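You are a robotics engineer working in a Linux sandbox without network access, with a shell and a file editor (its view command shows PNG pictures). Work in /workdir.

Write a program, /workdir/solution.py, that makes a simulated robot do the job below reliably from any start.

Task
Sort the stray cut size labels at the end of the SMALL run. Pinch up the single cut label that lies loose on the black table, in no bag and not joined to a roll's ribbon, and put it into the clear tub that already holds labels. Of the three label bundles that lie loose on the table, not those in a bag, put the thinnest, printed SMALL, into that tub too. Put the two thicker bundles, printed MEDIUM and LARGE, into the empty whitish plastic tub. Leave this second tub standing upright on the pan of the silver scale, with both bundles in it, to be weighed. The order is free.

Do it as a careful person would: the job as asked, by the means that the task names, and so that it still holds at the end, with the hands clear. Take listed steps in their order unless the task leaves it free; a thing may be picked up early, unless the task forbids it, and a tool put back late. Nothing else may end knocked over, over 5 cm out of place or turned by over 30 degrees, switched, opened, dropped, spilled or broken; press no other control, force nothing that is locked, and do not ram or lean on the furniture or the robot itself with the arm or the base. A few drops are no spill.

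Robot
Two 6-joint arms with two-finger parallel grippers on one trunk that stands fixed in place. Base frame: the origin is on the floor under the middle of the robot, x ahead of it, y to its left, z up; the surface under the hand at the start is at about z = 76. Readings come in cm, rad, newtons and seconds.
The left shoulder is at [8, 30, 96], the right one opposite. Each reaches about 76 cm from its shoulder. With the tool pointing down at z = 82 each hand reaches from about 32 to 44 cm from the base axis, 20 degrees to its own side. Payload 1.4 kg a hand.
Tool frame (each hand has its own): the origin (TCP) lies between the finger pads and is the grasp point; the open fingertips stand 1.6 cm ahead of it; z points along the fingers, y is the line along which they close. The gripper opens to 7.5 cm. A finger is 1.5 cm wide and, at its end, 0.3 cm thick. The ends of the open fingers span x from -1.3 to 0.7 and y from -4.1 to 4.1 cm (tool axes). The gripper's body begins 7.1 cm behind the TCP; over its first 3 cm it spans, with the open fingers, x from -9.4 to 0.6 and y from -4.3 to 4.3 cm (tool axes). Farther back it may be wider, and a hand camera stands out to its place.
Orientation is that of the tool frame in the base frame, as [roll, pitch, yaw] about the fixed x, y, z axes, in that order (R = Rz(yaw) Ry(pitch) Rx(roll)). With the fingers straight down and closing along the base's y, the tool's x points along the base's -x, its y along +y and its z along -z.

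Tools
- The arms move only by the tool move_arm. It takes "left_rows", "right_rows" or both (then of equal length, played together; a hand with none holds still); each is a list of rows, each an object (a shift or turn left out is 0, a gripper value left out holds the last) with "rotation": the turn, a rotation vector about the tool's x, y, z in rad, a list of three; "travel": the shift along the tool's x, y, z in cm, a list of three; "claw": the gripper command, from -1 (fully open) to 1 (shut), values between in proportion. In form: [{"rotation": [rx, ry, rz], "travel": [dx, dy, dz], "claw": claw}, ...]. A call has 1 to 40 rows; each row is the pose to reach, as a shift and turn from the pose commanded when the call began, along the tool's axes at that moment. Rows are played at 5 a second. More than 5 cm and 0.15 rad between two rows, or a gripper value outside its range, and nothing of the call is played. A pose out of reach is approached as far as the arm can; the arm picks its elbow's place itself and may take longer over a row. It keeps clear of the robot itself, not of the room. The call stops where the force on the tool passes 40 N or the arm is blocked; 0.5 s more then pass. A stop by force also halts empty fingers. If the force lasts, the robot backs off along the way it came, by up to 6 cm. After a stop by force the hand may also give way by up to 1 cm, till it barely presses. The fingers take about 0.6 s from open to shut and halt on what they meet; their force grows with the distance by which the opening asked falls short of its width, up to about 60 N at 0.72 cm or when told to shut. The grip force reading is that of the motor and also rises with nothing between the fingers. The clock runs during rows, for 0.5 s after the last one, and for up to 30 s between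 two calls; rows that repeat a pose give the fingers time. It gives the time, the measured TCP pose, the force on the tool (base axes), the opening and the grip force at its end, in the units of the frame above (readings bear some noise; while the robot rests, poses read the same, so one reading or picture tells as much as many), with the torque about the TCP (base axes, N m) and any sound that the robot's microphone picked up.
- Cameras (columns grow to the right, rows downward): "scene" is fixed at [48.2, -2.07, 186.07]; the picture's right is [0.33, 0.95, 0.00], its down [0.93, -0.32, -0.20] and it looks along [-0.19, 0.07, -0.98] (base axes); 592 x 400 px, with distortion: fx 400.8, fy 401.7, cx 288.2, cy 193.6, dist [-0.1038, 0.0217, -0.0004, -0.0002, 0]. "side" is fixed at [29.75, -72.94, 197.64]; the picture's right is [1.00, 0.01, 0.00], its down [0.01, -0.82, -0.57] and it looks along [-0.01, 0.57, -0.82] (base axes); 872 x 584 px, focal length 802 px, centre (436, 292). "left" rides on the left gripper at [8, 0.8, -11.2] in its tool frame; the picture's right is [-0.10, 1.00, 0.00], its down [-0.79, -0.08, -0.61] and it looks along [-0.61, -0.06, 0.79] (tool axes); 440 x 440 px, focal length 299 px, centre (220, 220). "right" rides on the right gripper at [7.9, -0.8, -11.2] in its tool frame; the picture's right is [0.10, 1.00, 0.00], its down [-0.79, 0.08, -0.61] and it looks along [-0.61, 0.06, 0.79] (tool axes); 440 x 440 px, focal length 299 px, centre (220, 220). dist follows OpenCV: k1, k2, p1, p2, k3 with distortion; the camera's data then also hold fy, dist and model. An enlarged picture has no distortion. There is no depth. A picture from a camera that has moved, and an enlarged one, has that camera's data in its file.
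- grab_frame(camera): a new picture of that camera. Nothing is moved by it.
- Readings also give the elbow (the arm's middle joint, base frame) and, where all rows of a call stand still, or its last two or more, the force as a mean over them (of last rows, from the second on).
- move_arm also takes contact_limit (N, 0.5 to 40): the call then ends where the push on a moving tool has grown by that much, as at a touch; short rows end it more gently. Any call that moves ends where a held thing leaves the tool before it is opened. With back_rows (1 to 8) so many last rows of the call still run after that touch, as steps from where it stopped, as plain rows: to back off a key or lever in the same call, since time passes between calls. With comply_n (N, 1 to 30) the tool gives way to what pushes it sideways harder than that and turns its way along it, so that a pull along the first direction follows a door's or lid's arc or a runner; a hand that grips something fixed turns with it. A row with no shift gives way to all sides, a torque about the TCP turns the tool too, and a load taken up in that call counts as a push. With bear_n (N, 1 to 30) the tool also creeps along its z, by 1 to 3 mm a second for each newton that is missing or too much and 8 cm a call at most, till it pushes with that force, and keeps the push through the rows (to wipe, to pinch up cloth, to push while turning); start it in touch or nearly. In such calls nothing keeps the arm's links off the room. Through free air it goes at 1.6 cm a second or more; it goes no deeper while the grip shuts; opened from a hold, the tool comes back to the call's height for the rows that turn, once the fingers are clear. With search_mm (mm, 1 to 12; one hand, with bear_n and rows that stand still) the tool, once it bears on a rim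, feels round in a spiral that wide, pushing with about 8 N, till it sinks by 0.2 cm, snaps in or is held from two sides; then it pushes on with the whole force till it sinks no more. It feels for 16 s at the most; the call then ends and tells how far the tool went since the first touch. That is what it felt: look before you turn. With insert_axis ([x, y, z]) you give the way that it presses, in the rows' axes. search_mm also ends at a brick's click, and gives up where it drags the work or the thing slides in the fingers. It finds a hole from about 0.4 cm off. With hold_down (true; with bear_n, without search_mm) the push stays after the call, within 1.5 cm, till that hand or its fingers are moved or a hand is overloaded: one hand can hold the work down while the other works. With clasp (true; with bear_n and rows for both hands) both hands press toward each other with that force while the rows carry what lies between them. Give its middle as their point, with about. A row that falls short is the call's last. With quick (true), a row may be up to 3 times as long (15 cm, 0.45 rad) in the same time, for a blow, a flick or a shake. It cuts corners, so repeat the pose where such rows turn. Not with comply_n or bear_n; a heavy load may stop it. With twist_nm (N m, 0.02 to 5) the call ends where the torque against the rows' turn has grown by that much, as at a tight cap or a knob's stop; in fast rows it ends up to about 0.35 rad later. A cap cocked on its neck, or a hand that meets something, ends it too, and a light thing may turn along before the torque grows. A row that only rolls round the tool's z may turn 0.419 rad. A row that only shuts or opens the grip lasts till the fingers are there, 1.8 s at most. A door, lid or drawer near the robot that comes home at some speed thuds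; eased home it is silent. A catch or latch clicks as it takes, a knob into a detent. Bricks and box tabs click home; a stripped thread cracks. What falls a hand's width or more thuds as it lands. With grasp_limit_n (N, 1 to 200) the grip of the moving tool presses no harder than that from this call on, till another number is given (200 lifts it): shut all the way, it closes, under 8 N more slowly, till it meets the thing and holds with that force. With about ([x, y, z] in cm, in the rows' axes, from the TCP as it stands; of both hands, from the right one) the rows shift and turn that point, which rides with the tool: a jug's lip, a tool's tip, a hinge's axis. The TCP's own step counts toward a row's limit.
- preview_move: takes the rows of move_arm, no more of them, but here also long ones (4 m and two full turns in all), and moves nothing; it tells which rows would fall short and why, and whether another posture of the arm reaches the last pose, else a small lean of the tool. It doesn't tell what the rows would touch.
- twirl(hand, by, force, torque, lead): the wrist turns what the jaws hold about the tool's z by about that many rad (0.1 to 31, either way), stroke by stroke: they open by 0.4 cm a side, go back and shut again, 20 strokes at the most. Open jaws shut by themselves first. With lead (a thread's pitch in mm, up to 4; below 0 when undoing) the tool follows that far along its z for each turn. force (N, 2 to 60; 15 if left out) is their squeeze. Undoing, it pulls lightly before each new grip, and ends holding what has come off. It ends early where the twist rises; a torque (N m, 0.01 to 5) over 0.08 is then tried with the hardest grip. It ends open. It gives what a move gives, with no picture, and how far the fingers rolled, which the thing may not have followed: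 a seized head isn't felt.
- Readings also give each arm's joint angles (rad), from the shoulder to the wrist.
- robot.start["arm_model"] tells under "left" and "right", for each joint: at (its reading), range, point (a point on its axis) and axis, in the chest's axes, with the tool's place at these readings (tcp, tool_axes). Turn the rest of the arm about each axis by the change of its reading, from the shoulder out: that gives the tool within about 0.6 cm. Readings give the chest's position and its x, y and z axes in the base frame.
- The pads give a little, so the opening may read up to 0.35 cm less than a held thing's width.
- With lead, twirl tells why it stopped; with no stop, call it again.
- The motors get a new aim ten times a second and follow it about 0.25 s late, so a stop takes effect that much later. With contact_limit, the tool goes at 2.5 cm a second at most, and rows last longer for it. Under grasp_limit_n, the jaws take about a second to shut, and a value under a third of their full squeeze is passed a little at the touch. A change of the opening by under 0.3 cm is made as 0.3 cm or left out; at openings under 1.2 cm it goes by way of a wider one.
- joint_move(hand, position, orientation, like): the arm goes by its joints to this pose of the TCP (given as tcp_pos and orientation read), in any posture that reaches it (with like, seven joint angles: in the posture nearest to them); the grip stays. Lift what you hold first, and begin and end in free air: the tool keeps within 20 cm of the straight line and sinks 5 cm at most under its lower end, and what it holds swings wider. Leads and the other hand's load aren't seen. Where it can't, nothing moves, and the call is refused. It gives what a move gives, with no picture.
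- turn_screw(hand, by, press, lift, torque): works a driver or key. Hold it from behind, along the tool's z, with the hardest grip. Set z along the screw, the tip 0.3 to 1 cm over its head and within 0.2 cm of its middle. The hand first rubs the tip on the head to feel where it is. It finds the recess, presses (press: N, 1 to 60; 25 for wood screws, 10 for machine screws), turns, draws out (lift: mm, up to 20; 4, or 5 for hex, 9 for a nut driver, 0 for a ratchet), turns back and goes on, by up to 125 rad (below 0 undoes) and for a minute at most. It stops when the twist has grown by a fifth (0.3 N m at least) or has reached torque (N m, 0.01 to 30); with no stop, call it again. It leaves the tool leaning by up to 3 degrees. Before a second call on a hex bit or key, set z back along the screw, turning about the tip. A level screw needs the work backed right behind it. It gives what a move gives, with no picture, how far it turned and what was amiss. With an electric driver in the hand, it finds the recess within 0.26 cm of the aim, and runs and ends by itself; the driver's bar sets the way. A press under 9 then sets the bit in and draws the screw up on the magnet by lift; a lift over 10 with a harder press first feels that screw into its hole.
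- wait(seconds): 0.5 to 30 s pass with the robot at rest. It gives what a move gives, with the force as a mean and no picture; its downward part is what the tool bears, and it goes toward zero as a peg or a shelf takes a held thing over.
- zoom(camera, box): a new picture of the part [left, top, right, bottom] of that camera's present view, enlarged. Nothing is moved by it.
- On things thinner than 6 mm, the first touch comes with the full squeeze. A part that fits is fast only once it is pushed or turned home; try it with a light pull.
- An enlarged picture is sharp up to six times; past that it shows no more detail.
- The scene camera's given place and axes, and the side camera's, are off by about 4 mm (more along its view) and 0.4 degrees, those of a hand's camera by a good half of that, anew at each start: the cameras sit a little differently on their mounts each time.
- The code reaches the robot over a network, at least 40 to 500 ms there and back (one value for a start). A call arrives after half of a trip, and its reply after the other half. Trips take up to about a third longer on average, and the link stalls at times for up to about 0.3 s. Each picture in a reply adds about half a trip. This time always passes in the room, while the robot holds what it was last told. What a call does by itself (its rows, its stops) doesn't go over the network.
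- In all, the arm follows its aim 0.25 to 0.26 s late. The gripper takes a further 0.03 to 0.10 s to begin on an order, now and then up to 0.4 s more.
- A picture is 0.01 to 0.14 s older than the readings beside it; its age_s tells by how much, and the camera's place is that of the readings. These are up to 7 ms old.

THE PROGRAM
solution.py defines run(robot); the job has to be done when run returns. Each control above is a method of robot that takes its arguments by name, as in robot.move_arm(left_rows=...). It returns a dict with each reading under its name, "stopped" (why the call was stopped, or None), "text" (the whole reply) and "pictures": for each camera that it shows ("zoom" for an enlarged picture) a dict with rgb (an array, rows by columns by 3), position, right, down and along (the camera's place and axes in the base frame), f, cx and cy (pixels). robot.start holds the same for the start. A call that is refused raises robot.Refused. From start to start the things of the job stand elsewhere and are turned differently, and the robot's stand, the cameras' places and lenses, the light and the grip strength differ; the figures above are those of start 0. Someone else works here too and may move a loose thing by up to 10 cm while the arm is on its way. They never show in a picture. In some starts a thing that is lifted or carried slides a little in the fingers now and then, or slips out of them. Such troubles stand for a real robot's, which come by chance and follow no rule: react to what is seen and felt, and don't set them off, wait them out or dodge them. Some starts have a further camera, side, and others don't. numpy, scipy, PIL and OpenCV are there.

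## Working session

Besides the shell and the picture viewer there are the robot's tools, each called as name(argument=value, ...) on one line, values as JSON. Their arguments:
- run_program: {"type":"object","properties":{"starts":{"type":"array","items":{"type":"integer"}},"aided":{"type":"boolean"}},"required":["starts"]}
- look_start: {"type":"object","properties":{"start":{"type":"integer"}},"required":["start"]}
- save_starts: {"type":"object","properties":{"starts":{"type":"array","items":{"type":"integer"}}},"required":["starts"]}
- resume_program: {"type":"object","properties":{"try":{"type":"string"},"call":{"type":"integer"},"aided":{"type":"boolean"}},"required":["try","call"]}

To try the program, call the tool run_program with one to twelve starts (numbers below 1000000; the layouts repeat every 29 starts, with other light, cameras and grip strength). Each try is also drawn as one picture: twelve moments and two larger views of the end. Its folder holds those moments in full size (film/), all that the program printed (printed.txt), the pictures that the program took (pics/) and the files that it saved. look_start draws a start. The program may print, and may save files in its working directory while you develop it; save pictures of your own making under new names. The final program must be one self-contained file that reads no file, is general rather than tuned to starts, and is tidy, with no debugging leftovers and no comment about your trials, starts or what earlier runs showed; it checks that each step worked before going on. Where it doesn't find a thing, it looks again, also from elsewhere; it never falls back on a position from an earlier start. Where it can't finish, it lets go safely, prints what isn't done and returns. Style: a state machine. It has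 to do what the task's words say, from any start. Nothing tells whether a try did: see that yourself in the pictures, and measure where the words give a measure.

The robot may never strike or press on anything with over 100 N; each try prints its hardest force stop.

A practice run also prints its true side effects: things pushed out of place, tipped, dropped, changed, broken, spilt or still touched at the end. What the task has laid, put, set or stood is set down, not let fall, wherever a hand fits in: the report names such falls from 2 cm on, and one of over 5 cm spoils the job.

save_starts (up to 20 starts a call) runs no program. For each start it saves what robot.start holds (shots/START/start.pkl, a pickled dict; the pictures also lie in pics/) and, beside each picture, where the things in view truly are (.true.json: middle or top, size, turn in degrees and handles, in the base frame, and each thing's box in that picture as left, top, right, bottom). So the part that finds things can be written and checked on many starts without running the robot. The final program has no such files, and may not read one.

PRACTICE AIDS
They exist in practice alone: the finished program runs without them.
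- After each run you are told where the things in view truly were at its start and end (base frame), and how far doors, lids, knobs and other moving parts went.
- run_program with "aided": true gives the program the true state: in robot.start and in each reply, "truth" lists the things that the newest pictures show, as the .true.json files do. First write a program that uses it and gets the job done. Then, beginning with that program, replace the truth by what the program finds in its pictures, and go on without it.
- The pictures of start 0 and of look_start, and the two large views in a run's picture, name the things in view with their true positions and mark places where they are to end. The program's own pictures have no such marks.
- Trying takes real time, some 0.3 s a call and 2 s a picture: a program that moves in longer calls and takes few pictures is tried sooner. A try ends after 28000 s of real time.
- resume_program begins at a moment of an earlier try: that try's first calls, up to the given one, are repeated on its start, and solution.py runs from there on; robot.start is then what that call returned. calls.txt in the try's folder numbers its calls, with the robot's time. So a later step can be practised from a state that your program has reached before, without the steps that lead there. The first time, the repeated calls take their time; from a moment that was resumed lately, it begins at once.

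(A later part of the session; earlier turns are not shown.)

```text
truly, at the end (base frame, cm): single cut label middle [48.5, -19.7, 76.9], its own corners [[49.1, -16.5, 76.9], [45.9, -17.8, 76.7], [47.8, -22.7, 77.4], [51.1, -21.5, 77.5]], 100% lying open; label tub middle [47.5, -19.0, 81.9], turned -89.0 degrees; bundle of 100 SMALL labels middle [47.7, -19.0, 77.5], turned 105.0 degrees; bundle of 150 MEDIUM labels middle [58.4, 26.9, 79.4], turned -108.0 degrees; spare tub middle [59.4, 27.1, 83.7], turned -99.0 degrees; bundle of 200 LARGE labels middle [59.2, 26.5, 82.2], turned 71.0 degrees; kitchen scale pan top [59.0, 26.8, 77.8], turned 0.0 degrees; concrete weight middle [38.2, 61.1, 78.6], turned -90.0 degrees; care label middle [36.8, -42.0, 76.2], its own corners [[37.6, -45.2, 76.3], [40.1, -42.7, 76.3], [36.1, -38.7, 76.0], [33.6, -41.2, 76.1]], 100% lying open; brand label middle [33.9, -37.9, 76.1], its own corners [[33.4, -34.6, 76.0], [30.7, -36.9, 76.1], [34.4, -41.1, 76.1], [37.0, -38.9, 76.1]], 100% lying open; care label middle [38.9, -43.2, 76.2], its own corners [[41.5, -45.2, 76.0], [41.9, -41.8, 76.1], [36.3, -41.0, 76.0], [35.9, -44.6, 76.2]], 100% lying open; size label middle [35.0, -36.7, 76.8], its own corners [[34.2, -39.8, 76.7], [37.5, -38.7, 76.4], [35.8, -33.4, 77.2], [32.5, -34.5, 77.4]], 100% lying open; care label middle [33.1, -34.8, 76.7], its own corners [[30.1, -33.4, 76.6], [30.4, -36.8, 76.6], [36.0, -36.2, 76.4], [35.6, -32.7, 76.3]], 100% lying open; care label middle [35.3, -37.3, 76.2], its own corners [[33.2, -34.7, 76.2], [32.0, -38.0, 76.2], [37.3, -39.9, 76.2], [38.5, -36.6, 76.2]], 100% lying open; size label middle [33.0, -34.9, 76.3], its own corners [[29.8, -34.2, 76.7], [30.9, -37.5, 76.5], [36.3, -35.6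, 76.3], [35.1, -32.3, 76.2]], 100% lying open; care label middle [37.6, -38.6, 76.4], its own corners [[40.4, -40.3, 76.4], [40.3, -36.8, 76.6], [34.7, -37.0, 76.3], [34.8, -40.5, 76.1]], 100% lying open
truly, parts that move: kitchen scale tare button slides from 0 (shut) to 2 (open) mm: -0 at the start, -0 to -0 on the way, -0 at the end; top thread box lid turns from 0 (shut) to 150 (open) degrees: -0 at the start, -0 to -0 on the way, -0 at the end; middle thread box lid turns from 0 (shut) to 150 (open) degrees: -0 at the start, -0 to -0 on the way, -0 at the end
Done.

start 120: the program ran to its end; ended at 330 s after 194 calls; force stops 0; side effects: none; picture: runs/029_start120/film.png
truly, at the start (base frame, cm): single cut label middle [32.5, -25.0, 76.0], its own corners [[31.4, -21.9, 76.0], [29.2, -24.6, 76.0], [33.6, -28.1, 76.1], [35.8, -25.3, 76.0]], 100% lying open; label tub middle [52.3, -24.2, 81.9], turned -90.0 degrees; bundle of 100 SMALL labels middle [33.7, 7.5, 76.8], turned -102.0 degrees; bundle of 150 MEDIUM labels middle [40.7, 15.1, 77.2], turned -44.0 degrees; spare tub middle [45.9, 27.6, 81.9], turned -179.0 degrees; bundle of 200 LARGE labels middle [33.1, 18.7, 77.6], turned 28.0 degrees; kitchen scale pan top [64.0, 21.8, 77.8], turned 0.0 degrees; fourth label of the ribbon middle [43.1, -30.7, 80.9], its own corners [[41.0, -28.7, 80.1], [40.5, -32.2, 80.1], [45.3, -32.8, 80.3], [45.8, -29.3, 80.3]], 99% lying open; label roll middle [43.1, -30.7, 78.7], turned -97.0 degrees; third label of the ribbon middle [45.2, -31.0, 77.8], its own corners [[45.8, -29.3, 80.3], [45.4, -32.8, 80.3], [43.2, -32.5, 76.0], [43.7, -29.1, 76.0]], 54% lying open; second label of the ribbon middle [40.6, -30.4, 76.0], its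 own corners [[43.6, -29.1, 76.0], [43.2, -32.5, 76.0], [37.6, -31.8, 76.0], [38.1, -28.4, 76.0]], 100% lying open; end label of the ribbon middle [35.0, -29.7, 76.0], its own corners [[38.0, -28.4, 76.0], [37.6, -31.8, 76.0], [32.0, -31.1, 76.0], [32.4, -27.7, 76.0]], 100% lying open; care label middle [41.2, -38.0, 76.2], its own corners [[44.5, -38.6, 76.0], [43.3, -35.4, 76.1], [38.0, -37.2, 76.1], [39.2, -40.5, 76.2]], 100% lying open; brand label middle [45.1, -36.6, 76.1], its own corners [[48.3, -37.3, 76.1], [47.2, -34.0, 76.1], [41.8, -35.8, 76.2], [43.0, -39.1, 76.2]], 100% lying open; care label middle [38.1, -39.8, 76.7], its own corners [[35.1, -38.4, 76.6], [35.4, -41.8, 76.6], [41.0, -41.2, 76.4], [40.6, -37.7, 76.3]], 100% lying open; brand label middle [44.2, -38.8, 76.7], its own corners [[43.4, -35.5, 76.3], [41.0, -38.0, 76.4], [44.9, -42.0, 76.8], [47.4, -39.5, 77.0]], 100% lying open
truly, at the end (base frame, cm): single cut label middle [52.2, -23.5, 76.8], its own corners [[53.7, -20.7, 76.9], [50.3, -20.9, 76.8], [50.7, -26.2, 76.5], [54.1, -26.0, 76.9]], 100% lying open; label tub middle [52.0, -23.9, 81.9], turned -88.0 degrees; bundle of 100 SMALL labels middle [50.9, -23.7, 77.5], turned 102.0 degrees; bundle of 150 MEDIUM labels middle [63.4, 21.9, 82.6], turned 85.0 degrees; spare tub middle [64.1, 21.8, 83.7], turned -179.0 degrees; bundle of 200 LARGE labels middle [62.6, 22.1, 79.8], turned 87.0 degrees; kitchen scale pan top [64.0, 21.8, 77.8], turned 0.0 degrees; brand label middle [38.9, -42.9, 76.1], its own corners [[38.4, -39.6, 76.0], [35.7, -41.9, 76.1], [39.4, -46.1, 76.1], [42.0, -43.9, 76.1]], 100% lying open; concrete weight middle [43.2, 56.1, 78.6], turned -90.0 degrees; care label middle [38.1, -39.8, 76.7], its own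 corners [[35.1, -38.4, 76.6], [35.4, -41.8, 76.6], [41.0, -41.2, 76.4], [40.6, -37.7, 76.3]], 100% lying open; size label middle [38.0, -39.9, 76.3], its own corners [[34.8, -39.2, 76.7], [35.9, -42.5, 76.5], [41.3, -40.6, 76.3], [40.1, -37.3, 76.2]], 100% lying open; size label middle [40.0, -41.7, 76.8], its own corners [[39.2, -44.8, 76.7], [42.5, -43.7, 76.4], [40.8, -38.4, 77.2], [37.5, -39.5, 77.4]], 100% lying open; care label middle [41.8, -47.0, 76.2], its own corners [[42.6, -50.2, 76.3], [45.1, -47.7, 76.3], [41.1, -43.7, 76.0], [38.6, -46.2, 76.1]], 100% lying open; care label middle [40.3, -42.3, 76.2], its own corners [[38.2, -39.7, 76.2], [37.0, -43.0, 76.2], [42.3, -44.9, 76.2], [43.5, -41.6, 76.2]], 100% lying open; brand label middle [39.3, -39.7, 76.1], its own corners [[38.5, -42.9, 76.1], [41.8, -41.9, 76.0], [40.2, -36.5, 76.1], [36.9, -37.5, 76.1]], 100% lying open; care label middle [42.6, -43.6, 76.4], its own corners [[45.4, -45.3, 76.4], [45.3, -41.8, 76.6], [39.7, -42.0, 76.3], [39.8, -45.5, 76.1]], 100% lying open
truly, parts that move: kitchen scale tare button slides from 0 (shut) to 2 (open) mm: -0 at the start, -0 to -0 on the way, -0 at the end; top thread box lid turns from 0 (shut) to 150 (open) degrees: -0 at the start, -0 to -0 on the way, -0 at the end
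Done.

start 121: the program ran to its end; ended at 276 s after 170 calls; force stops 0; side effects: none; picture: runs/029_start121/film.png
truly, at the start (base frame, cm): single cut label middle [32.5, -20.0, 76.0], its own corners [[31.4, -16.9, 76.0], [29.2, -19.6, 76.0], [33.6, -23.1, 76.1], [35.8, -20.3, 76.0]], 100% lying open; label tub middle [52.3, -19.2, 81.9], turned -90.0 degrees; bundle of 100 SMALL labels middle [34.0, 11.0, 76.8], turned -90.0 degrees; bundle of 150 MEDIUM labels middle [31.3, 21.1, 77.2], turned 72.0 degrees; spare tub middle [46.9, 25.7, 81.9], turned 92.0 degrees; bundle of 200 LARGE labels middle [35.2, 28.8, 77.6], turned 17.0 degrees; kitchen scale pan top [64.0, 26.8, 77.8], turned 0.0 degrees; fourth label of the ribbon middle [43.1, -25.7, 80.9], its own corners [[41.0, -23.7, 80.1], [40.5, -27.2, 80.1], [45.3, -27.8, 80.3], [45.8, -24.3, 80.3]], 99% lying open; label roll middle [43.1, -25.7, 78.7], turned -97.0 degrees; third label of the ribbon middle [45.2, -26.0, 77.8], its own corners [[45.8, -24.3, 80.3], [45.4, -27.8, 80.3], [43.2, -27.5, 76.0], [43.7, -24.1, 76.0]], 54% lying open; care label middle [38.1, -34.8, 76.7], its own corners [[35.1, -33.4, 76.6], [35.4, -36.8, 76.6], [41.0, -36.2, 76.4], [40.6, -32.7, 76.3]], 100% lying open; care label middle [41.2, -33.0, 76.2], its own corners [[44.5, -33.6, 76.0], [43.3, -30.4, 76.1], [38.0, -32.2, 76.1], [39.2, -35.5, 76.2]], 100% lying open; size label middle [41.1, -34.8, 76.5], its own corners [[38.0, -33.4, 77.1], [38.4, -36.9, 76.8], [44.1, -36.2, 76.5], [43.7, -32.7, 76.6]], 100% lying open; second label of the ribbon middle [40.6, -25.4, 76.0], its own corners [[43.6, -24.1, 76.0], [43.2, -27.5, 76.0], [37.6, -26.8, 76.0], [38.1, -23.4, 76.0]], 100% lying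 open; brand label middle [44.5, -34.2, 76.9], its own corners [[42.5, -36.9, 76.8], [45.9, -37.1, 77.0], [46.3, -31.5, 76.5], [42.8, -31.3, 76.3]], 100% lying open; brand label middle [44.2, -33.8, 76.7], its own corners [[43.4, -30.5, 76.3], [41.0, -33.0, 76.4], [44.9, -37.0, 76.8], [47.4, -34.5, 77.0]], 100% lying open
truly, at the end (base frame, cm): single cut label middle [52.8, -20.3, 76.9], its own corners [[54.4, -17.5, 76.8], [50.9, -17.7, 76.7], [51.2, -23.0, 77.3], [54.7, -22.8, 77.4]], 100% lying open; label tub middle [52.0, -19.2, 81.9], turned -89.0 degrees; bundle of 100 SMALL labels middle [51.0, -19.4, 77.5], turned -77.0 degrees; bundle of 150 MEDIUM labels middle [63.9, 27.7, 82.6], turned 99.0 degrees; spare tub middle [64.8, 27.4, 83.7], turned 101.0 degrees; bundle of 200 LARGE labels middle [64.3, 27.5, 79.8], turned -82.0 degrees; kitchen scale pan top [64.0, 26.8, 77.8], turned 0.0 degrees; concrete weight middle [43.2, 61.1, 78.6], turned -90.0 degrees; care label middle [41.8, -42.0, 76.2], its own corners [[42.6, -45.2, 76.3], [45.1, -42.7, 76.3], [41.1, -38.7, 76.0], [38.6, -41.2, 76.1]], 100% lying open; brand label middle [38.9, -37.9, 76.1], its own corners [[38.4, -34.6, 76.0], [35.7, -36.9, 76.1], [39.4, -41.1, 76.1], [42.0, -38.9, 76.1]], 100% lying open; care label middle [38.1, -34.8, 76.7], its own corners [[35.1, -33.4, 76.6], [35.4, -36.8, 76.6], [41.0, -36.2, 76.4], [40.6, -32.7, 76.3]], 100% lying open; size label middle [40.0, -36.7, 76.8], its own corners [[39.2, -39.8, 76.7], [42.5, -38.7, 76.4], [40.8, -33.4, 77.2], [37.5, -34.5, 77.4]], 100% lying open; care label middle [43.9, -43.2, 76.2], its own corners [[46.5, -45.2, 76.0], [46.9, -41.8, 76.1], [41.3, -41.0, 76.0], [40.9, -44.6, 76.2]], 100% lying open; size label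 middle [38.0, -34.9, 76.3], its own corners [[34.8, -34.2, 76.7], [35.9, -37.5, 76.5], [41.3, -35.6, 76.3], [40.1, -32.3, 76.2]], 100% lying open; care label middle [40.3, -37.3, 76.2], its own corners [[38.2, -34.7, 76.2], [37.0, -38.0, 76.2], [42.3, -39.9, 76.2], [43.5, -36.6, 76.2]], 100% lying open; care label middle [42.6, -38.6, 76.4], its own corners [[45.4, -40.3, 76.4], [45.3, -36.8, 76.6], [39.7, -37.0, 76.3], [39.8, -40.5, 76.1]], 100% lying open
truly, parts that move: kitchen scale tare button slides from 0 (shut) to 2 (open) mm: -0 at the start, -0 to -0 on the way, -0 at the end; top thread box lid turns from 0 (shut) to 150 (open) degrees: -0 at the start, -0 to -0 on the way, -0 at the end
Done.

start 122: the program ran to its end; ended at 260 s after 182 calls; force stops 0; side effects: none; picture: runs/029_start122/film.png
truly, at the start (base frame, cm): single cut label middle [32.5, -30.0, 76.0], its own corners [[31.4, -26.9, 76.0], [29.2, -29.6, 76.0], [33.6, -33.1, 76.1], [35.8, -30.3, 76.0]], 100% lying open; label tub middle [52.3, -29.2, 81.9], turned -90.0 degrees; bundle of 100 SMALL labels middle [31.7, 2.2, 76.8], turned -73.0 degrees; bundle of 150 MEDIUM labels middle [31.8, 11.3, 77.2], turned 5.0 degrees; spare tub middle [47.0, 12.0, 81.9], turned -90.0 degrees; bundle of 200 LARGE labels middle [35.1, 18.2, 77.6], turned -111.0 degrees; kitchen scale pan top [64.0, 16.8, 77.8], turned 0.0 degrees; fourth label of the ribbon middle [43.1, -35.7, 80.9], its own corners [[41.0, -33.7, 80.1], [40.5, -37.2, 80.1], [45.3, -37.8, 80.3], [45.8, -34.3, 80.3]], 99% lying open; label roll middle [43.1, -35.7, 78.7], turned -97.0 degrees; third label of the ribbon middle [45.2, -36.0, 77.8], its own corners [[45.8, -34.3, 80.3],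 [45.4, -37.8, 80.3], [43.2, -37.5, 76.0], [43.7, -34.1, 76.0]], 54% lying open; second label of the ribbon middle [40.6, -35.4, 76.0], its own corners [[43.6, -34.1, 76.0], [43.2, -37.5, 76.0], [37.6, -36.8, 76.0], [38.1, -33.4, 76.0]], 100% lying open; end label of the ribbon middle [35.0, -34.7, 76.0], its own corners [[38.0, -33.4, 76.0], [37.6, -36.8, 76.0], [32.0, -36.1, 76.0], [32.4, -32.7, 76.0]], 100% lying open; brand label middle [43.3, -21.4, 77.1], its own corners [[40.2, -20.6, 76.3], [41.4, -23.9, 76.1], [46.4, -22.2, 77.9], [45.2, -18.9, 78.2]], 100% lying open; brand label middle [41.6, -20.7, 76.7], its own corners [[44.5, -22.0, 77.1], [43.9, -18.7, 77.8], [38.6, -19.3, 76.1], [39.1, -22.8, 76.0]], 100% lying open; brand label middle [41.8, -20.4, 76.8], its own corners [[43.6, -23.2, 76.9], [45.0, -20.1, 77.8], [40.1, -17.5, 76.7], [38.6, -20.6, 76.1]], 100% lying open; size label middle [49.7, -30.1, 76.5], its own corners [[50.2, -26.9, 76.6], [47.0, -28.2, 76.5], [49.2, -33.4, 76.5], [52.4, -32.0, 76.5]], 100% lying open
truly, at the end (base frame, cm): single cut label middle [53.8, -30.1, 76.7], its own corners [[54.9, -27.1, 76.9], [51.5, -27.8, 76.7], [52.6, -33.2, 76.5], [56.0, -32.5, 76.8]], 100% lying open; label tub middle [53.5, -29.8, 81.9], turned -84.0 degrees; bundle of 100 SMALL labels middle [52.6, -29.9, 77.5], turned -89.0 degrees; bundle of 150 MEDIUM labels middle [65.0, 15.8, 79.4], turned 60.0 degrees; spare tub middle [63.8, 16.4, 83.7], turned -94.0 degrees; bundle of 200 LARGE labels middle [64.8, 15.4, 82.2], turned -118.0 degrees; kitchen scale pan top [64.0, 16.8, 77.8], turned 0.0 degrees; care label middle [38.1, -44.8, 76.7], its own corners [[35.1, -43.4, 76.6], [35.4, -46.8, 76.6], [41.0, -46.2, 76.4], [40.6, -42.7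, 76.3]], 100% lying open; brand label middle [38.9, -47.9, 76.1], its own corners [[38.4, -44.6, 76.0], [35.7, -46.9, 76.1], [39.4, -51.1, 76.1], [42.0, -48.9, 76.1]], 100% lying open; size label middle [38.0, -44.9, 76.3], its own corners [[34.8, -44.2, 76.7], [35.9, -47.5, 76.5], [41.3, -45.6, 76.3], [40.1, -42.3, 76.2]], 100% lying open; size label middle [40.0, -46.7, 76.8], its own corners [[39.2, -49.8, 76.7], [42.5, -48.7, 76.4], [40.8, -43.4, 77.2], [37.5, -44.5, 77.4]], 100% lying open; care label middle [40.3, -47.3, 76.2], its own corners [[38.2, -44.7, 76.2], [37.0, -48.0, 76.2], [42.3, -49.9, 76.2], [43.5, -46.6, 76.2]], 100% lying open; brand label middle [39.3, -44.7, 76.1], its own corners [[38.5, -47.9, 76.1], [41.8, -46.9, 76.0], [40.2, -41.5, 76.1], [36.9, -42.5, 76.1]], 100% lying open; concrete weight middle [43.2, 51.1, 78.6], turned -90.0 degrees; care label middle [41.8, -52.0, 76.2], its own corners [[42.6, -55.2, 76.3], [45.1, -52.7, 76.3], [41.1, -48.7, 76.0], [38.6, -51.2, 76.1]], 100% lying open; size label middle [41.1, -44.8, 76.5], its own corners [[38.0, -43.4, 77.1], [38.4, -46.9, 76.8], [44.1, -46.2, 76.5], [43.7, -42.7, 76.6]], 100% lying open
truly, parts that move: kitchen scale tare button slides from 0 (shut) to 2 (open) mm: -0 at the start, -0 to -0 on the way, -0 at the end
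Done.

start 123: the program ran to its end; ended at 239 s after 170 calls; force stops 0; side effects: none; picture: runs/029_start123/film.png
truly, at the start (base frame, cm): single cut label middle [27.5, -25.0, 76.0], its own corners [[26.4, -21.9, 76.0], [24.2, -24.6, 76.0], [28.6, -28.1, 76.1], [30.8, -25.3, 76.0]], 100% lying open; label tub middle [47.3, -24.2, 81.9], turned -90.0 degrees; bundle of 100 SMALL labels middle [28.7, 9.0, 76.8], turned 122.0 degrees; bundle of 150 MEDIUM labels middle [28.6, 16.2, 77.2], turned -118.0 degrees; spare tub middle [42.0, 17.0, 81.9], turned -90.0 degrees; bundle of 200 LARGE labels middle [27.7, 27.0, 77.6], turned 172.0 degrees; kitchen scale pan top [59.0, 21.8, 77.8], turned 0.0 degrees; fourth label of the ribbon middle [38.1, -30.7, 80.9], its own corners [[36.0, -28.7, 80.1], [35.5, -32.2, 80.1], [40.3, -32.8, 80.3], [40.8, -29.3, 80.3]], 99% lying open; label roll middle [38.1, -30.7, 78.7], turned -97.0 degrees; end label of the ribbon middle [30.0, -29.7, 76.0], its own corners [[33.0, -28.4, 76.0], [32.6, -31.8, 76.0], [27.0, -31.1, 76.0], [27.4, -27.7, 76.0]], 100% lying open; second label of the ribbon middle [35.6, -30.4, 76.0], its own corners [[38.6, -29.1, 76.0], [38.2, -32.5, 76.0], [32.6, -31.8, 76.0], [33.1, -28.4, 76.0]], 100% lying open; third label of the ribbon middle [40.2, -31.0, 77.8], its own corners [[40.8, -29.3, 80.3], [40.4, -32.8, 80.3], [38.2, -32.5, 76.0], [38.7, -29.1, 76.0]], 54% lying open; care label middle [33.1, -39.8, 76.7], its own corners [[30.1, -38.4, 76.6], [30.4, -41.8, 76.6], [36.0, -41.2, 76.4], [35.6, -37.7, 76.3]], 100% lying open; care label middle [36.2, -38.0, 76.2], its own corners [[39.5, -38.6, 76.0], [38.3, -35.4, 76.1], [33.0, -37.2, 76.1], [34.2, -40.5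, 76.2]], 100% lying open; size label middle [33.0, -39.9, 76.3], its own corners [[29.8, -39.2, 76.7], [30.9, -42.5, 76.5], [36.3, -40.6, 76.3], [35.1, -37.3, 76.2]], 100% lying open; brand label middle [34.3, -39.7, 76.1], its own corners [[33.5, -42.9, 76.1], [36.8, -41.9, 76.0], [35.2, -36.5, 76.1], [31.9, -37.5, 76.1]], 100% lying open
truly, at the end (base frame, cm): single cut label middle [47.8, -25.0, 76.8], its own corners [[48.8, -22.1, 76.9], [45.5, -22.9, 76.7], [46.6, -27.6, 77.2], [49.9, -27.0, 77.5]], 100% lying open; label tub middle [47.4, -24.1, 81.9], turned -90.0 degrees; bundle of 100 SMALL labels middle [46.7, -24.4, 77.5], turned 99.0 degrees; bundle of 150 MEDIUM labels middle [60.0, 21.1, 82.6], turned -23.0 degrees; spare tub middle [59.1, 21.5, 83.7], turned -93.0 degrees; bundle of 200 LARGE labels middle [58.2, 21.8, 79.8], turned 66.0 degrees; kitchen scale pan top [59.0, 21.8, 77.8], turned 0.0 degrees; concrete weight middle [38.2, 56.1, 78.6], turned -90.0 degrees; brand label middle [33.9, -42.9, 76.1], its own corners [[33.4, -39.6, 76.0], [30.7, -41.9, 76.1], [34.4, -46.1, 76.1], [37.0, -43.9, 76.1]], 100% lying open; care label middle [36.8, -47.0, 76.2], its own corners [[37.6, -50.2, 76.3], [40.1, -47.7, 76.3], [36.1, -43.7, 76.0], [33.6, -46.2, 76.1]], 100% lying open; care label middle [33.1, -39.8, 76.7], its own corners [[30.1, -38.4, 76.6], [30.4, -41.8, 76.6], [36.0, -41.2, 76.4], [35.6, -37.7, 76.3]], 100% lying open; size label middle [35.0, -41.7, 76.8], its own corners [[34.2, -44.8, 76.7], [37.5, -43.7, 76.4], [35.8, -38.4, 77.2], [32.5, -39.5, 77.4]], 100% lying open; size label middle [33.0, -39.9, 76.3], its own corners [[29.8, -39.2, 76.7], [30.9, -42.5, 76.5], [36.3, -40.6, 76.3], [35.1, -37.3, 76.2]], 100% lying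 open; care label middle [35.3, -42.3, 76.2], its own corners [[33.2, -39.7, 76.2], [32.0, -43.0, 76.2], [37.3, -44.9, 76.2], [38.5, -41.6, 76.2]], 100% lying open; care label middle [38.9, -48.2, 76.2], its own corners [[41.5, -50.2, 76.0], [41.9, -46.8, 76.1], [36.3, -46.0, 76.0], [35.9, -49.6, 76.2]], 100% lying open; care label middle [37.6, -43.6, 76.4], its own corners [[40.4, -45.3, 76.4], [40.3, -41.8, 76.6], [34.7, -42.0, 76.3], [34.8, -45.5, 76.1]], 100% lying open
truly, parts that move: kitchen scale tare button slides from 0 (shut) to 2 (open) mm: -0 at the start, -0 to -0 on the way, -0 at the end; top thread box lid turns from 0 (shut) to 150 (open) degrees: -0 at the start, -0 to -0 on the way, -0 at the end
Done.

start 124: the program ran to its end; ended at 274 s after 182 calls; force stops 0; side effects: none; picture: runs/029_start124/film.png
truly, at the start (base frame, cm): single cut label middle [32.5, -25.0, 76.0], its own corners [[31.4, -21.9, 76.0], [29.2, -24.6, 76.0], [33.6, -28.1, 76.1], [35.8, -25.3, 76.0]], 100% lying open; label tub middle [52.3, -24.2, 81.9], turned -90.0 degrees; bundle of 100 SMALL labels middle [34.1, 9.6, 76.8], turned -71.0 degrees; bundle of 150 MEDIUM labels middle [33.2, 21.3, 77.2], turned -23.0 degrees; spare tub middle [45.8, 17.9, 81.9], turned 87.0 degrees; bundle of 200 LARGE labels middle [34.5, 34.0, 77.6], turned -45.0 degrees; kitchen scale pan top [64.0, 21.8, 77.8], turned 0.0 degrees; fourth label of the ribbon middle [43.1, -30.7, 80.9], its own corners [[41.0, -28.7, 80.1], [40.5, -32.2, 80.1], [45.3, -32.8, 80.3], [45.8, -29.3, 80.3]], 99% lying open; label roll middle [43.1, -30.7, 78.7], turned -97.0 degrees; second label of the ribbon middle [40.6, -30.4, 76.0], its own corners [[43.6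, -29.1, 76.0], [43.2, -32.5, 76.0], [37.6, -31.8, 76.0], [38.1, -28.4, 76.0]], 100% lying open; end label of the ribbon middle [35.0, -29.7, 76.0], its own corners [[38.0, -28.4, 76.0], [37.6, -31.8, 76.0], [32.0, -31.1, 76.0], [32.4, -27.7, 76.0]], 100% lying open; care label middle [41.2, -38.0, 76.2], its own corners [[44.5, -38.6, 76.0], [43.3, -35.4, 76.1], [38.0, -37.2, 76.1], [39.2, -40.5, 76.2]], 100% lying open; brand label middle [45.1, -36.6, 76.1], its own corners [[48.3, -37.3, 76.1], [47.2, -34.0, 76.1], [41.8, -35.8, 76.2], [43.0, -39.1, 76.2]], 100% lying open; care label middle [38.1, -39.8, 76.7], its own corners [[35.1, -38.4, 76.6], [35.4, -41.8, 76.6], [41.0, -41.2, 76.4], [40.6, -37.7, 76.3]], 100% lying open; brand label middle [44.2, -38.8, 76.7], its own corners [[43.4, -35.5, 76.3], [41.0, -38.0, 76.4], [44.9, -42.0, 76.8], [47.4, -39.5, 77.0]], 100% lying open; brand label middle [44.5, -39.2, 76.9], its own corners [[42.5, -41.9, 76.8], [45.9, -42.1, 77.0], [46.3, -36.5, 76.5], [42.8, -36.3, 76.3]], 100% lying open
truly, at the end (base frame, cm): single cut label middle [53.6, -25.3, 76.8], its own corners [[55.9, -22.9, 76.8], [52.4, -22.3, 76.8], [51.4, -27.7, 76.6], [54.8, -28.3, 77.1]], 100% lying open; label tub middle [52.9, -24.3, 81.9], turned -91.0 degrees; bundle of 100 SMALL labels middle [52.7, -24.6, 77.5], turned -85.0 degrees; bundle of 150 MEDIUM labels middle [63.5, 21.0, 82.6], turned 66.0 degrees; spare tub middle [64.0, 21.1, 83.7], turned 81.0 degrees; bundle of 200 LARGE labels middle [63.0, 21.2, 79.8], turned -114.0 degrees; kitchen scale pan top [64.0, 21.8, 77.8], turned 0.0 degrees; concrete weight middle [43.2, 56.1, 78.6], turned -90.0 degrees; brand label middle [38.9, -42.9, 76.1], its own corners [[38.4, -39.6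, 76.0], [35.7, -41.9, 76.1], [39.4, -46.1, 76.1], [42.0, -43.9, 76.1]], 100% lying open; care label middle [38.1, -39.8, 76.7], its own corners [[35.1, -38.4, 76.6], [35.4, -41.8, 76.6], [41.0, -41.2, 76.4], [40.6, -37.7, 76.3]], 100% lying open; size label middle [38.0, -39.9, 76.3], its own corners [[34.8, -39.2, 76.7], [35.9, -42.5, 76.5], [41.3, -40.6, 76.3], [40.1, -37.3, 76.2]], 100% lying open; size label middle [40.0, -41.7, 76.8], its own corners [[39.2, -44.8, 76.7], [42.5, -43.7, 76.4], [40.8, -38.4, 77.2], [37.5, -39.5, 77.4]], 100% lying open; care label middle [41.8, -47.0, 76.2], its own corners [[42.6, -50.2, 76.3], [45.1, -47.7, 76.3], [41.1, -43.7, 76.0], [38.6, -46.2, 76.1]], 100% lying open; care label middle [40.3, -42.3, 76.2], its own corners [[38.2, -39.7, 76.2], [37.0, -43.0, 76.2], [42.3, -44.9, 76.2], [43.5, -41.6, 76.2]], 100% lying open; care label middle [43.9, -48.2, 76.2], its own corners [[46.5, -50.2, 76.0], [46.9, -46.8, 76.1], [41.3, -46.0, 76.0], [40.9, -49.6, 76.2]], 100% lying open; care label middle [42.6, -43.6, 76.4], its own corners [[45.4, -45.3, 76.4], [45.3, -41.8, 76.6], [39.7, -42.0, 76.3], [39.8, -45.5, 76.1]], 100% lying open
truly, parts that move: kitchen scale tare button slides from 0 (shut) to 2 (open) mm: -0 at the start, -0 to -0 on the way, -0 at the end; top thread box lid turns from 0 (shut) to 150 (open) degrees: -0 at the start, -0 to -0 on the way, -0 at the end
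Done.

start 125: the program ran to its end; ended at 270 s after 197 calls; force stops 0; side effects: none; picture: runs/029_start125/film.png
truly, at the start (base frame, cm): single cut label middle [27.5, -25.0, 76.0], its own corners [[26.4, -21.9, 76.0], [24.2, -24.6, 76.0], [28.6, -28.1, 76.1], [30.8, -25.3, 76.0]], 100% lying open; label tub middle [47.3, -24.2, 81.9], turned -90.0 degrees; bundle of 100 SMALL labels middle [29.5, 7.0, 76.8], turned 8.0 degrees; bundle of 150 MEDIUM labels middle [29.7, 18.0, 77.2], turned -171.0 degrees; spare tub middle [41.0, 15.6, 81.9], turned -85.0 degrees; bundle of 200 LARGE labels middle [28.2, 31.2, 77.6], turned 176.0 degrees; kitchen scale pan top [59.0, 21.8, 77.8], turned 0.0 degrees; fourth label of the ribbon middle [38.1, -30.7, 80.9], its own corners [[36.0, -28.7, 80.1], [35.5, -32.2, 80.1], [40.3, -32.8, 80.3], [40.8, -29.3, 80.3]], 99% lying open; label roll middle [38.1, -30.7, 78.7], turned -97.0 degrees; end label of the ribbon middle [30.0, -29.7, 76.0], its own corners [[33.0, -28.4, 76.0], [32.6, -31.8, 76.0], [27.0, -31.1, 76.0], [27.4, -27.7, 76.0]], 100% lying open; second label of the ribbon middle [35.6, -30.4, 76.0], its own corners [[38.6, -29.1, 76.0], [38.2, -32.5, 76.0], [32.6, -31.8, 76.0], [33.1, -28.4, 76.0]], 100% lying open; third label of the ribbon middle [40.2, -31.0, 77.8], its own corners [[40.8, -29.3, 80.3], [40.4, -32.8, 80.3], [38.2, -32.5, 76.0], [38.7, -29.1, 76.0]], 54% lying open; care label middle [33.1, -39.8, 76.7], its own corners [[30.1, -38.4, 76.6], [30.4, -41.8, 76.6], [36.0, -41.2, 76.4], [35.6, -37.7, 76.3]], 100% lying open; care label middle [36.2, -38.0, 76.2], its own corners [[39.5, -38.6, 76.0], [38.3, -35.4, 76.1], [33.0, -37.2, 76.1], [34.2, -40.5,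 76.2]], 100% lying open; size label middle [33.0, -39.9, 76.3], its own corners [[29.8, -39.2, 76.7], [30.9, -42.5, 76.5], [36.3, -40.6, 76.3], [35.1, -37.3, 76.2]], 100% lying open; brand label middle [34.3, -39.7, 76.1], its own corners [[33.5, -42.9, 76.1], [36.8, -41.9, 76.0], [35.2, -36.5, 76.1], [31.9, -37.5, 76.1]], 100% lying open
truly, at the end (base frame, cm): single cut label middle [47.7, -24.4, 76.7], its own corners [[48.6, -21.2, 76.9], [45.3, -22.2, 76.7], [46.7, -27.5, 76.5], [50.1, -26.6, 76.8]], 100% lying open; label tub middle [47.3, -24.1, 81.9], turned -90.0 degrees; bundle of 100 SMALL labels middle [46.4, -24.3, 77.5], turned -80.0 degrees; bundle of 150 MEDIUM labels middle [59.4, 20.5, 82.6], turned -121.0 degrees; spare tub middle [59.6, 21.3, 83.7], turned -94.0 degrees; bundle of 200 LARGE labels middle [58.8, 21.1, 79.8], turned -120.0 degrees; kitchen scale pan top [59.0, 21.8, 77.8], turned 0.0 degrees; concrete weight middle [38.2, 56.1, 78.6], turned -90.0 degrees; brand label middle [33.9, -42.9, 76.1], its own corners [[33.4, -39.6, 76.0], [30.7, -41.9, 76.1], [34.4, -46.1, 76.1], [37.0, -43.9, 76.1]], 100% lying open; care label middle [36.8, -47.0, 76.2], its own corners [[37.6, -50.2, 76.3], [40.1, -47.7, 76.3], [36.1, -43.7, 76.0], [33.6, -46.2, 76.1]], 100% lying open; care label middle [33.1, -39.8, 76.7], its own corners [[30.1, -38.4, 76.6], [30.4, -41.8, 76.6], [36.0, -41.2, 76.4], [35.6, -37.7, 76.3]], 100% lying open; size label middle [35.0, -41.7, 76.8], its own corners [[34.2, -44.8, 76.7], [37.5, -43.7, 76.4], [35.8, -38.4, 77.2], [32.5, -39.5, 77.4]], 100% lying open; size label middle [33.0, -39.9, 76.3], its own corners [[29.8, -39.2, 76.7], [30.9, -42.5, 76.5], [36.3, -40.6, 76.3], [35.1, -37.3, 76.2]], 100% lying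 open; care label middle [35.3, -42.3, 76.2], its own corners [[33.2, -39.7, 76.2], [32.0, -43.0, 76.2], [37.3, -44.9, 76.2], [38.5, -41.6, 76.2]], 100% lying open; care label middle [38.9, -48.2, 76.2], its own corners [[41.5, -50.2, 76.0], [41.9, -46.8, 76.1], [36.3, -46.0, 76.0], [35.9, -49.6, 76.2]], 100% lying open; care label middle [37.6, -43.6, 76.4], its own corners [[40.4, -45.3, 76.4], [40.3, -41.8, 76.6], [34.7, -42.0, 76.3], [34.8, -45.5, 76.1]], 100% lying open
truly, parts that move: kitchen scale tare button slides from 0 (shut) to 2 (open) mm: -0 at the start, -0 to -0 on the way, -0 at the end; top thread box lid turns from 0 (shut) to 150 (open) degrees: -0 at the start, -0 to -0 on the way, -0 at the end
LARGE: the item is not where it was
Done.

start 126: the program ran to its end; ended at 310 s after 192 calls; force stops 0; side effects: none; picture: runs/029_start126/film.png
truly, at the start (base frame, cm): single cut label middle [27.5, -20.0, 76.0], its own corners [[26.4, -16.9, 76.0], [24.2, -19.6, 76.0], [28.6, -23.1, 76.1], [30.8, -20.3, 76.0]], 100% lying open; label tub middle [47.3, -19.2, 81.9], turned -90.0 degrees; bundle of 100 SMALL labels middle [29.5, 13.4, 76.8], turned 90.0 degrees; bundle of 150 MEDIUM labels middle [30.0, 30.2, 77.2], turned 37.0 degrees; spare tub middle [42.0, 22.0, 81.9], turned -90.0 degrees; bundle of 200 LARGE labels middle [31.5, 38.7, 77.6], turned 141.0 degrees; kitchen scale pan top [59.0, 26.8, 77.8], turned 0.0 degrees; fourth label of the ribbon middle [38.1, -25.7, 80.9], its own corners [[36.0, -23.7, 80.1], [35.5, -27.2, 80.1], [40.3, -27.8, 80.3], [40.8, -24.3, 80.3]], 99% lying open; label roll middle [38.1, -25.7, 78.7], turned -97.0 degrees; brand label middle [39.5, -34.2, 76.9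], its own corners [[37.5, -36.9, 76.8], [40.9, -37.1, 77.0], [41.3, -31.5, 76.5], [37.8, -31.3, 76.3]], 100% lying open; brand label middle [39.2, -33.8, 76.7], its own corners [[38.4, -30.5, 76.3], [36.0, -33.0, 76.4], [39.9, -37.0, 76.8], [42.4, -34.5, 77.0]], 100% lying open; care label middle [42.6, -32.3, 76.5], its own corners [[43.7, -35.4, 76.8], [45.9, -32.6, 76.5], [41.5, -29.2, 76.4], [39.3, -31.8, 76.2]], 100% lying open; size label middle [41.2, -32.9, 76.4], its own corners [[42.0, -29.7, 76.3], [38.7, -30.8, 76.1], [40.3, -36.1, 76.4], [43.7, -35.0, 76.7]], 100% lying open; brand label middle [40.1, -31.6, 76.1], its own corners [[43.3, -32.3, 76.1], [42.2, -29.0, 76.1], [36.8, -30.8, 76.2], [38.0, -34.1, 76.2]], 100% lying open; brand label middle [42.7, -34.8, 77.1], its own corners [[39.7, -33.6, 77.2], [40.3, -37.1, 77.1], [45.8, -36.0, 76.6], [45.2, -32.6, 76.9]], 100% lying open; care label middle [40.9, -35.2, 76.7], its own corners [[43.7, -33.5, 76.7], [40.6, -31.9, 76.5], [38.1, -37.0, 76.5], [41.2, -38.5, 76.7]], 100% lying open
truly, at the end (base frame, cm): single cut label middle [48.1, -21.2, 76.8], its own corners [[48.4, -18.1, 76.8], [45.4, -19.8, 76.7], [47.7, -24.1, 77.2], [50.6, -22.4, 77.6]], 100% lying open; label tub middle [47.4, -19.4, 81.9], turned -90.0 degrees; bundle of 100 SMALL labels middle [48.0, -19.5, 77.5], turned -75.0 degrees; bundle of 150 MEDIUM labels middle [58.6, 25.8, 82.6], turned 68.0 degrees; spare tub middle [59.6, 26.1, 83.7], turned -95.0 degrees; bundle of 200 LARGE labels middle [58.4, 25.8, 79.8], turned 69.0 degrees; kitchen scale pan top [59.0, 26.8, 77.8], turned 0.0 degrees; concrete weight middle [38.2, 61.1, 78.6], turned -90.0 degrees; care label middle [36.8, -42.0, 76.2], its own corners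 [[37.6, -45.2, 76.3], [40.1, -42.7, 76.3], [36.1, -38.7, 76.0], [33.6, -41.2, 76.1]], 100% lying open; brand label middle [33.9, -37.9, 76.1], its own corners [[33.4, -34.6, 76.0], [30.7, -36.9, 76.1], [34.4, -41.1, 76.1], [37.0, -38.9, 76.1]], 100% lying open; care label middle [38.9, -43.2, 76.2], its own corners [[41.5, -45.2, 76.0], [41.9, -41.8, 76.1], [36.3, -41.0, 76.0], [35.9, -44.6, 76.2]], 100% lying open; size label middle [35.0, -36.7, 76.8], its own corners [[34.2, -39.8, 76.7], [37.5, -38.7, 76.4], [35.8, -33.4, 77.2], [32.5, -34.5, 77.4]], 100% lying open; care label middle [33.1, -34.8, 76.7], its own corners [[30.1, -33.4, 76.6], [30.4, -36.8, 76.6], [36.0, -36.2, 76.4], [35.6, -32.7, 76.3]], 100% lying open; size label middle [33.0, -34.9, 76.3], its own corners [[29.8, -34.2, 76.7], [30.9, -37.5, 76.5], [36.3, -35.6, 76.3], [35.1, -32.3, 76.2]], 100% lying open; care label middle [37.6, -38.6, 76.4], its own corners [[40.4, -40.3, 76.4], [40.3, -36.8, 76.6], [34.7, -37.0, 76.3], [34.8, -40.5, 76.1]], 100% lying open; care label middle [39.1, -40.0, 76.4], its own corners [[36.8, -42.4, 76.5], [40.2, -43.1, 76.5], [41.4, -37.6, 76.6], [38.0, -36.9, 76.4]], 100% lying open
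truly, parts that move: kitchen scale tare button slides from 0 (shut) to 2 (open) mm: -0 at the start, -0 to -0 on the way, -0 at the end; top thread box lid turns from 0 (shut) to 150 (open) degrees: -0 at the start, -0 to -0 on the way, -0 at the end
MEDIUM: the item is not where it was
Done.
```

```bash
cd /workdir; ls; ls src; wc -l src/*; grep -n -B12 -A6 "40 N" runs/029_start118/log.txt | cut -c1-260
```

```text
dev
pics
runs
shots
solution.py
src
start0
v
__pycache__
p1_geometry.py
p2_vision.py
p3_arm.py
p4_plan.py
p5_scene.py
p6_job.py
      0 src/__pycache__
    106 src/p1_geometry.py
    440 src/p2_vision.py
    258 src/p3_arm.py
    136 src/p4_plan.py
    164 src/p5_scene.py
    350 src/p6_job.py
   1454 total
74-  tub [ 52.4 -24.2  87.8] 0.78 0.88 11.3
75-  stack MEDIUM [34.9 14.2] m 0.94 0.96 s 0.99 MEDIUM [0.53 0.73 0.33] red 0.36 dark 1.00
76-  floor change 32
77-choose SMALL 175.3 15
78-prepare MEDIUM 175.3 15
79-  grasp 2.04 [0.   0.17 0.24 0.   5.3 ] left
80-grasp_bundle MEDIUM 175.3 15
81-  sight Stack [35.12, 13.79, 4.7] n 1 s 1.00 [4.3 0.5] -0.29 [30.5 17.4 94.6]
82-  sight Stack [34.92, 13.62, 4.7] n 1 s 1.00 [ 4.3 -0. ] -0.21 [34.2 14.8 83.1]
83-  sight Stack [34.8, 13.54, 4.7] n 1 s 1.00 [ 4.4 -0.3] -0.18 [34.5 13.9 79.1]
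84-   feel [-0.46  0.26  0.24] [-5.4, 3.2, 7.7] [0.583, 0.311, 0.0, 2.337, 0.175, 1.494, -0.956] 
85-   feel [-0.4   0.31  0.21] [-6.1, 3.4, 10.8] [0.583, 0.316, 0.0, 2.328, 0.182, 1.499, -0.953] 
86:   stop left [35.3 13.4 77.3] [0.0, 0.1, 1.4] 3.45 stopped in row 1 (left hand): the force on the tool passed its limit at 40 N (the readings are from after the stop); the commanded pose is now the measured one
87-  gripped 3.45 [35.27 13.36 77.34]
88-deposit MEDIUM 198.7 15
89-  entry [-0.6  0.2 -5. ] [ 0.23 -0.08 -0.97] fall 0.6
90-  sight Tub [47.05, 16.88, 0.0] n 2 s 0.74 [3.4 2. ] -0.04 [42.5 17.6 95.5]
91-  sight Tub [47.06, 16.97, 0.0] n 2 s 0.80 [3.4 2.4] -0.0 [46.9 16.9 91.7]
92-   feel [ 0.49 -0.06  0.45] [0.5, -0.2, 1.2] [0.288, 0.529, 0.0, 1.555, 0.74, 1.524, -0.014] wc: src/__pycache__: Is a directory
```

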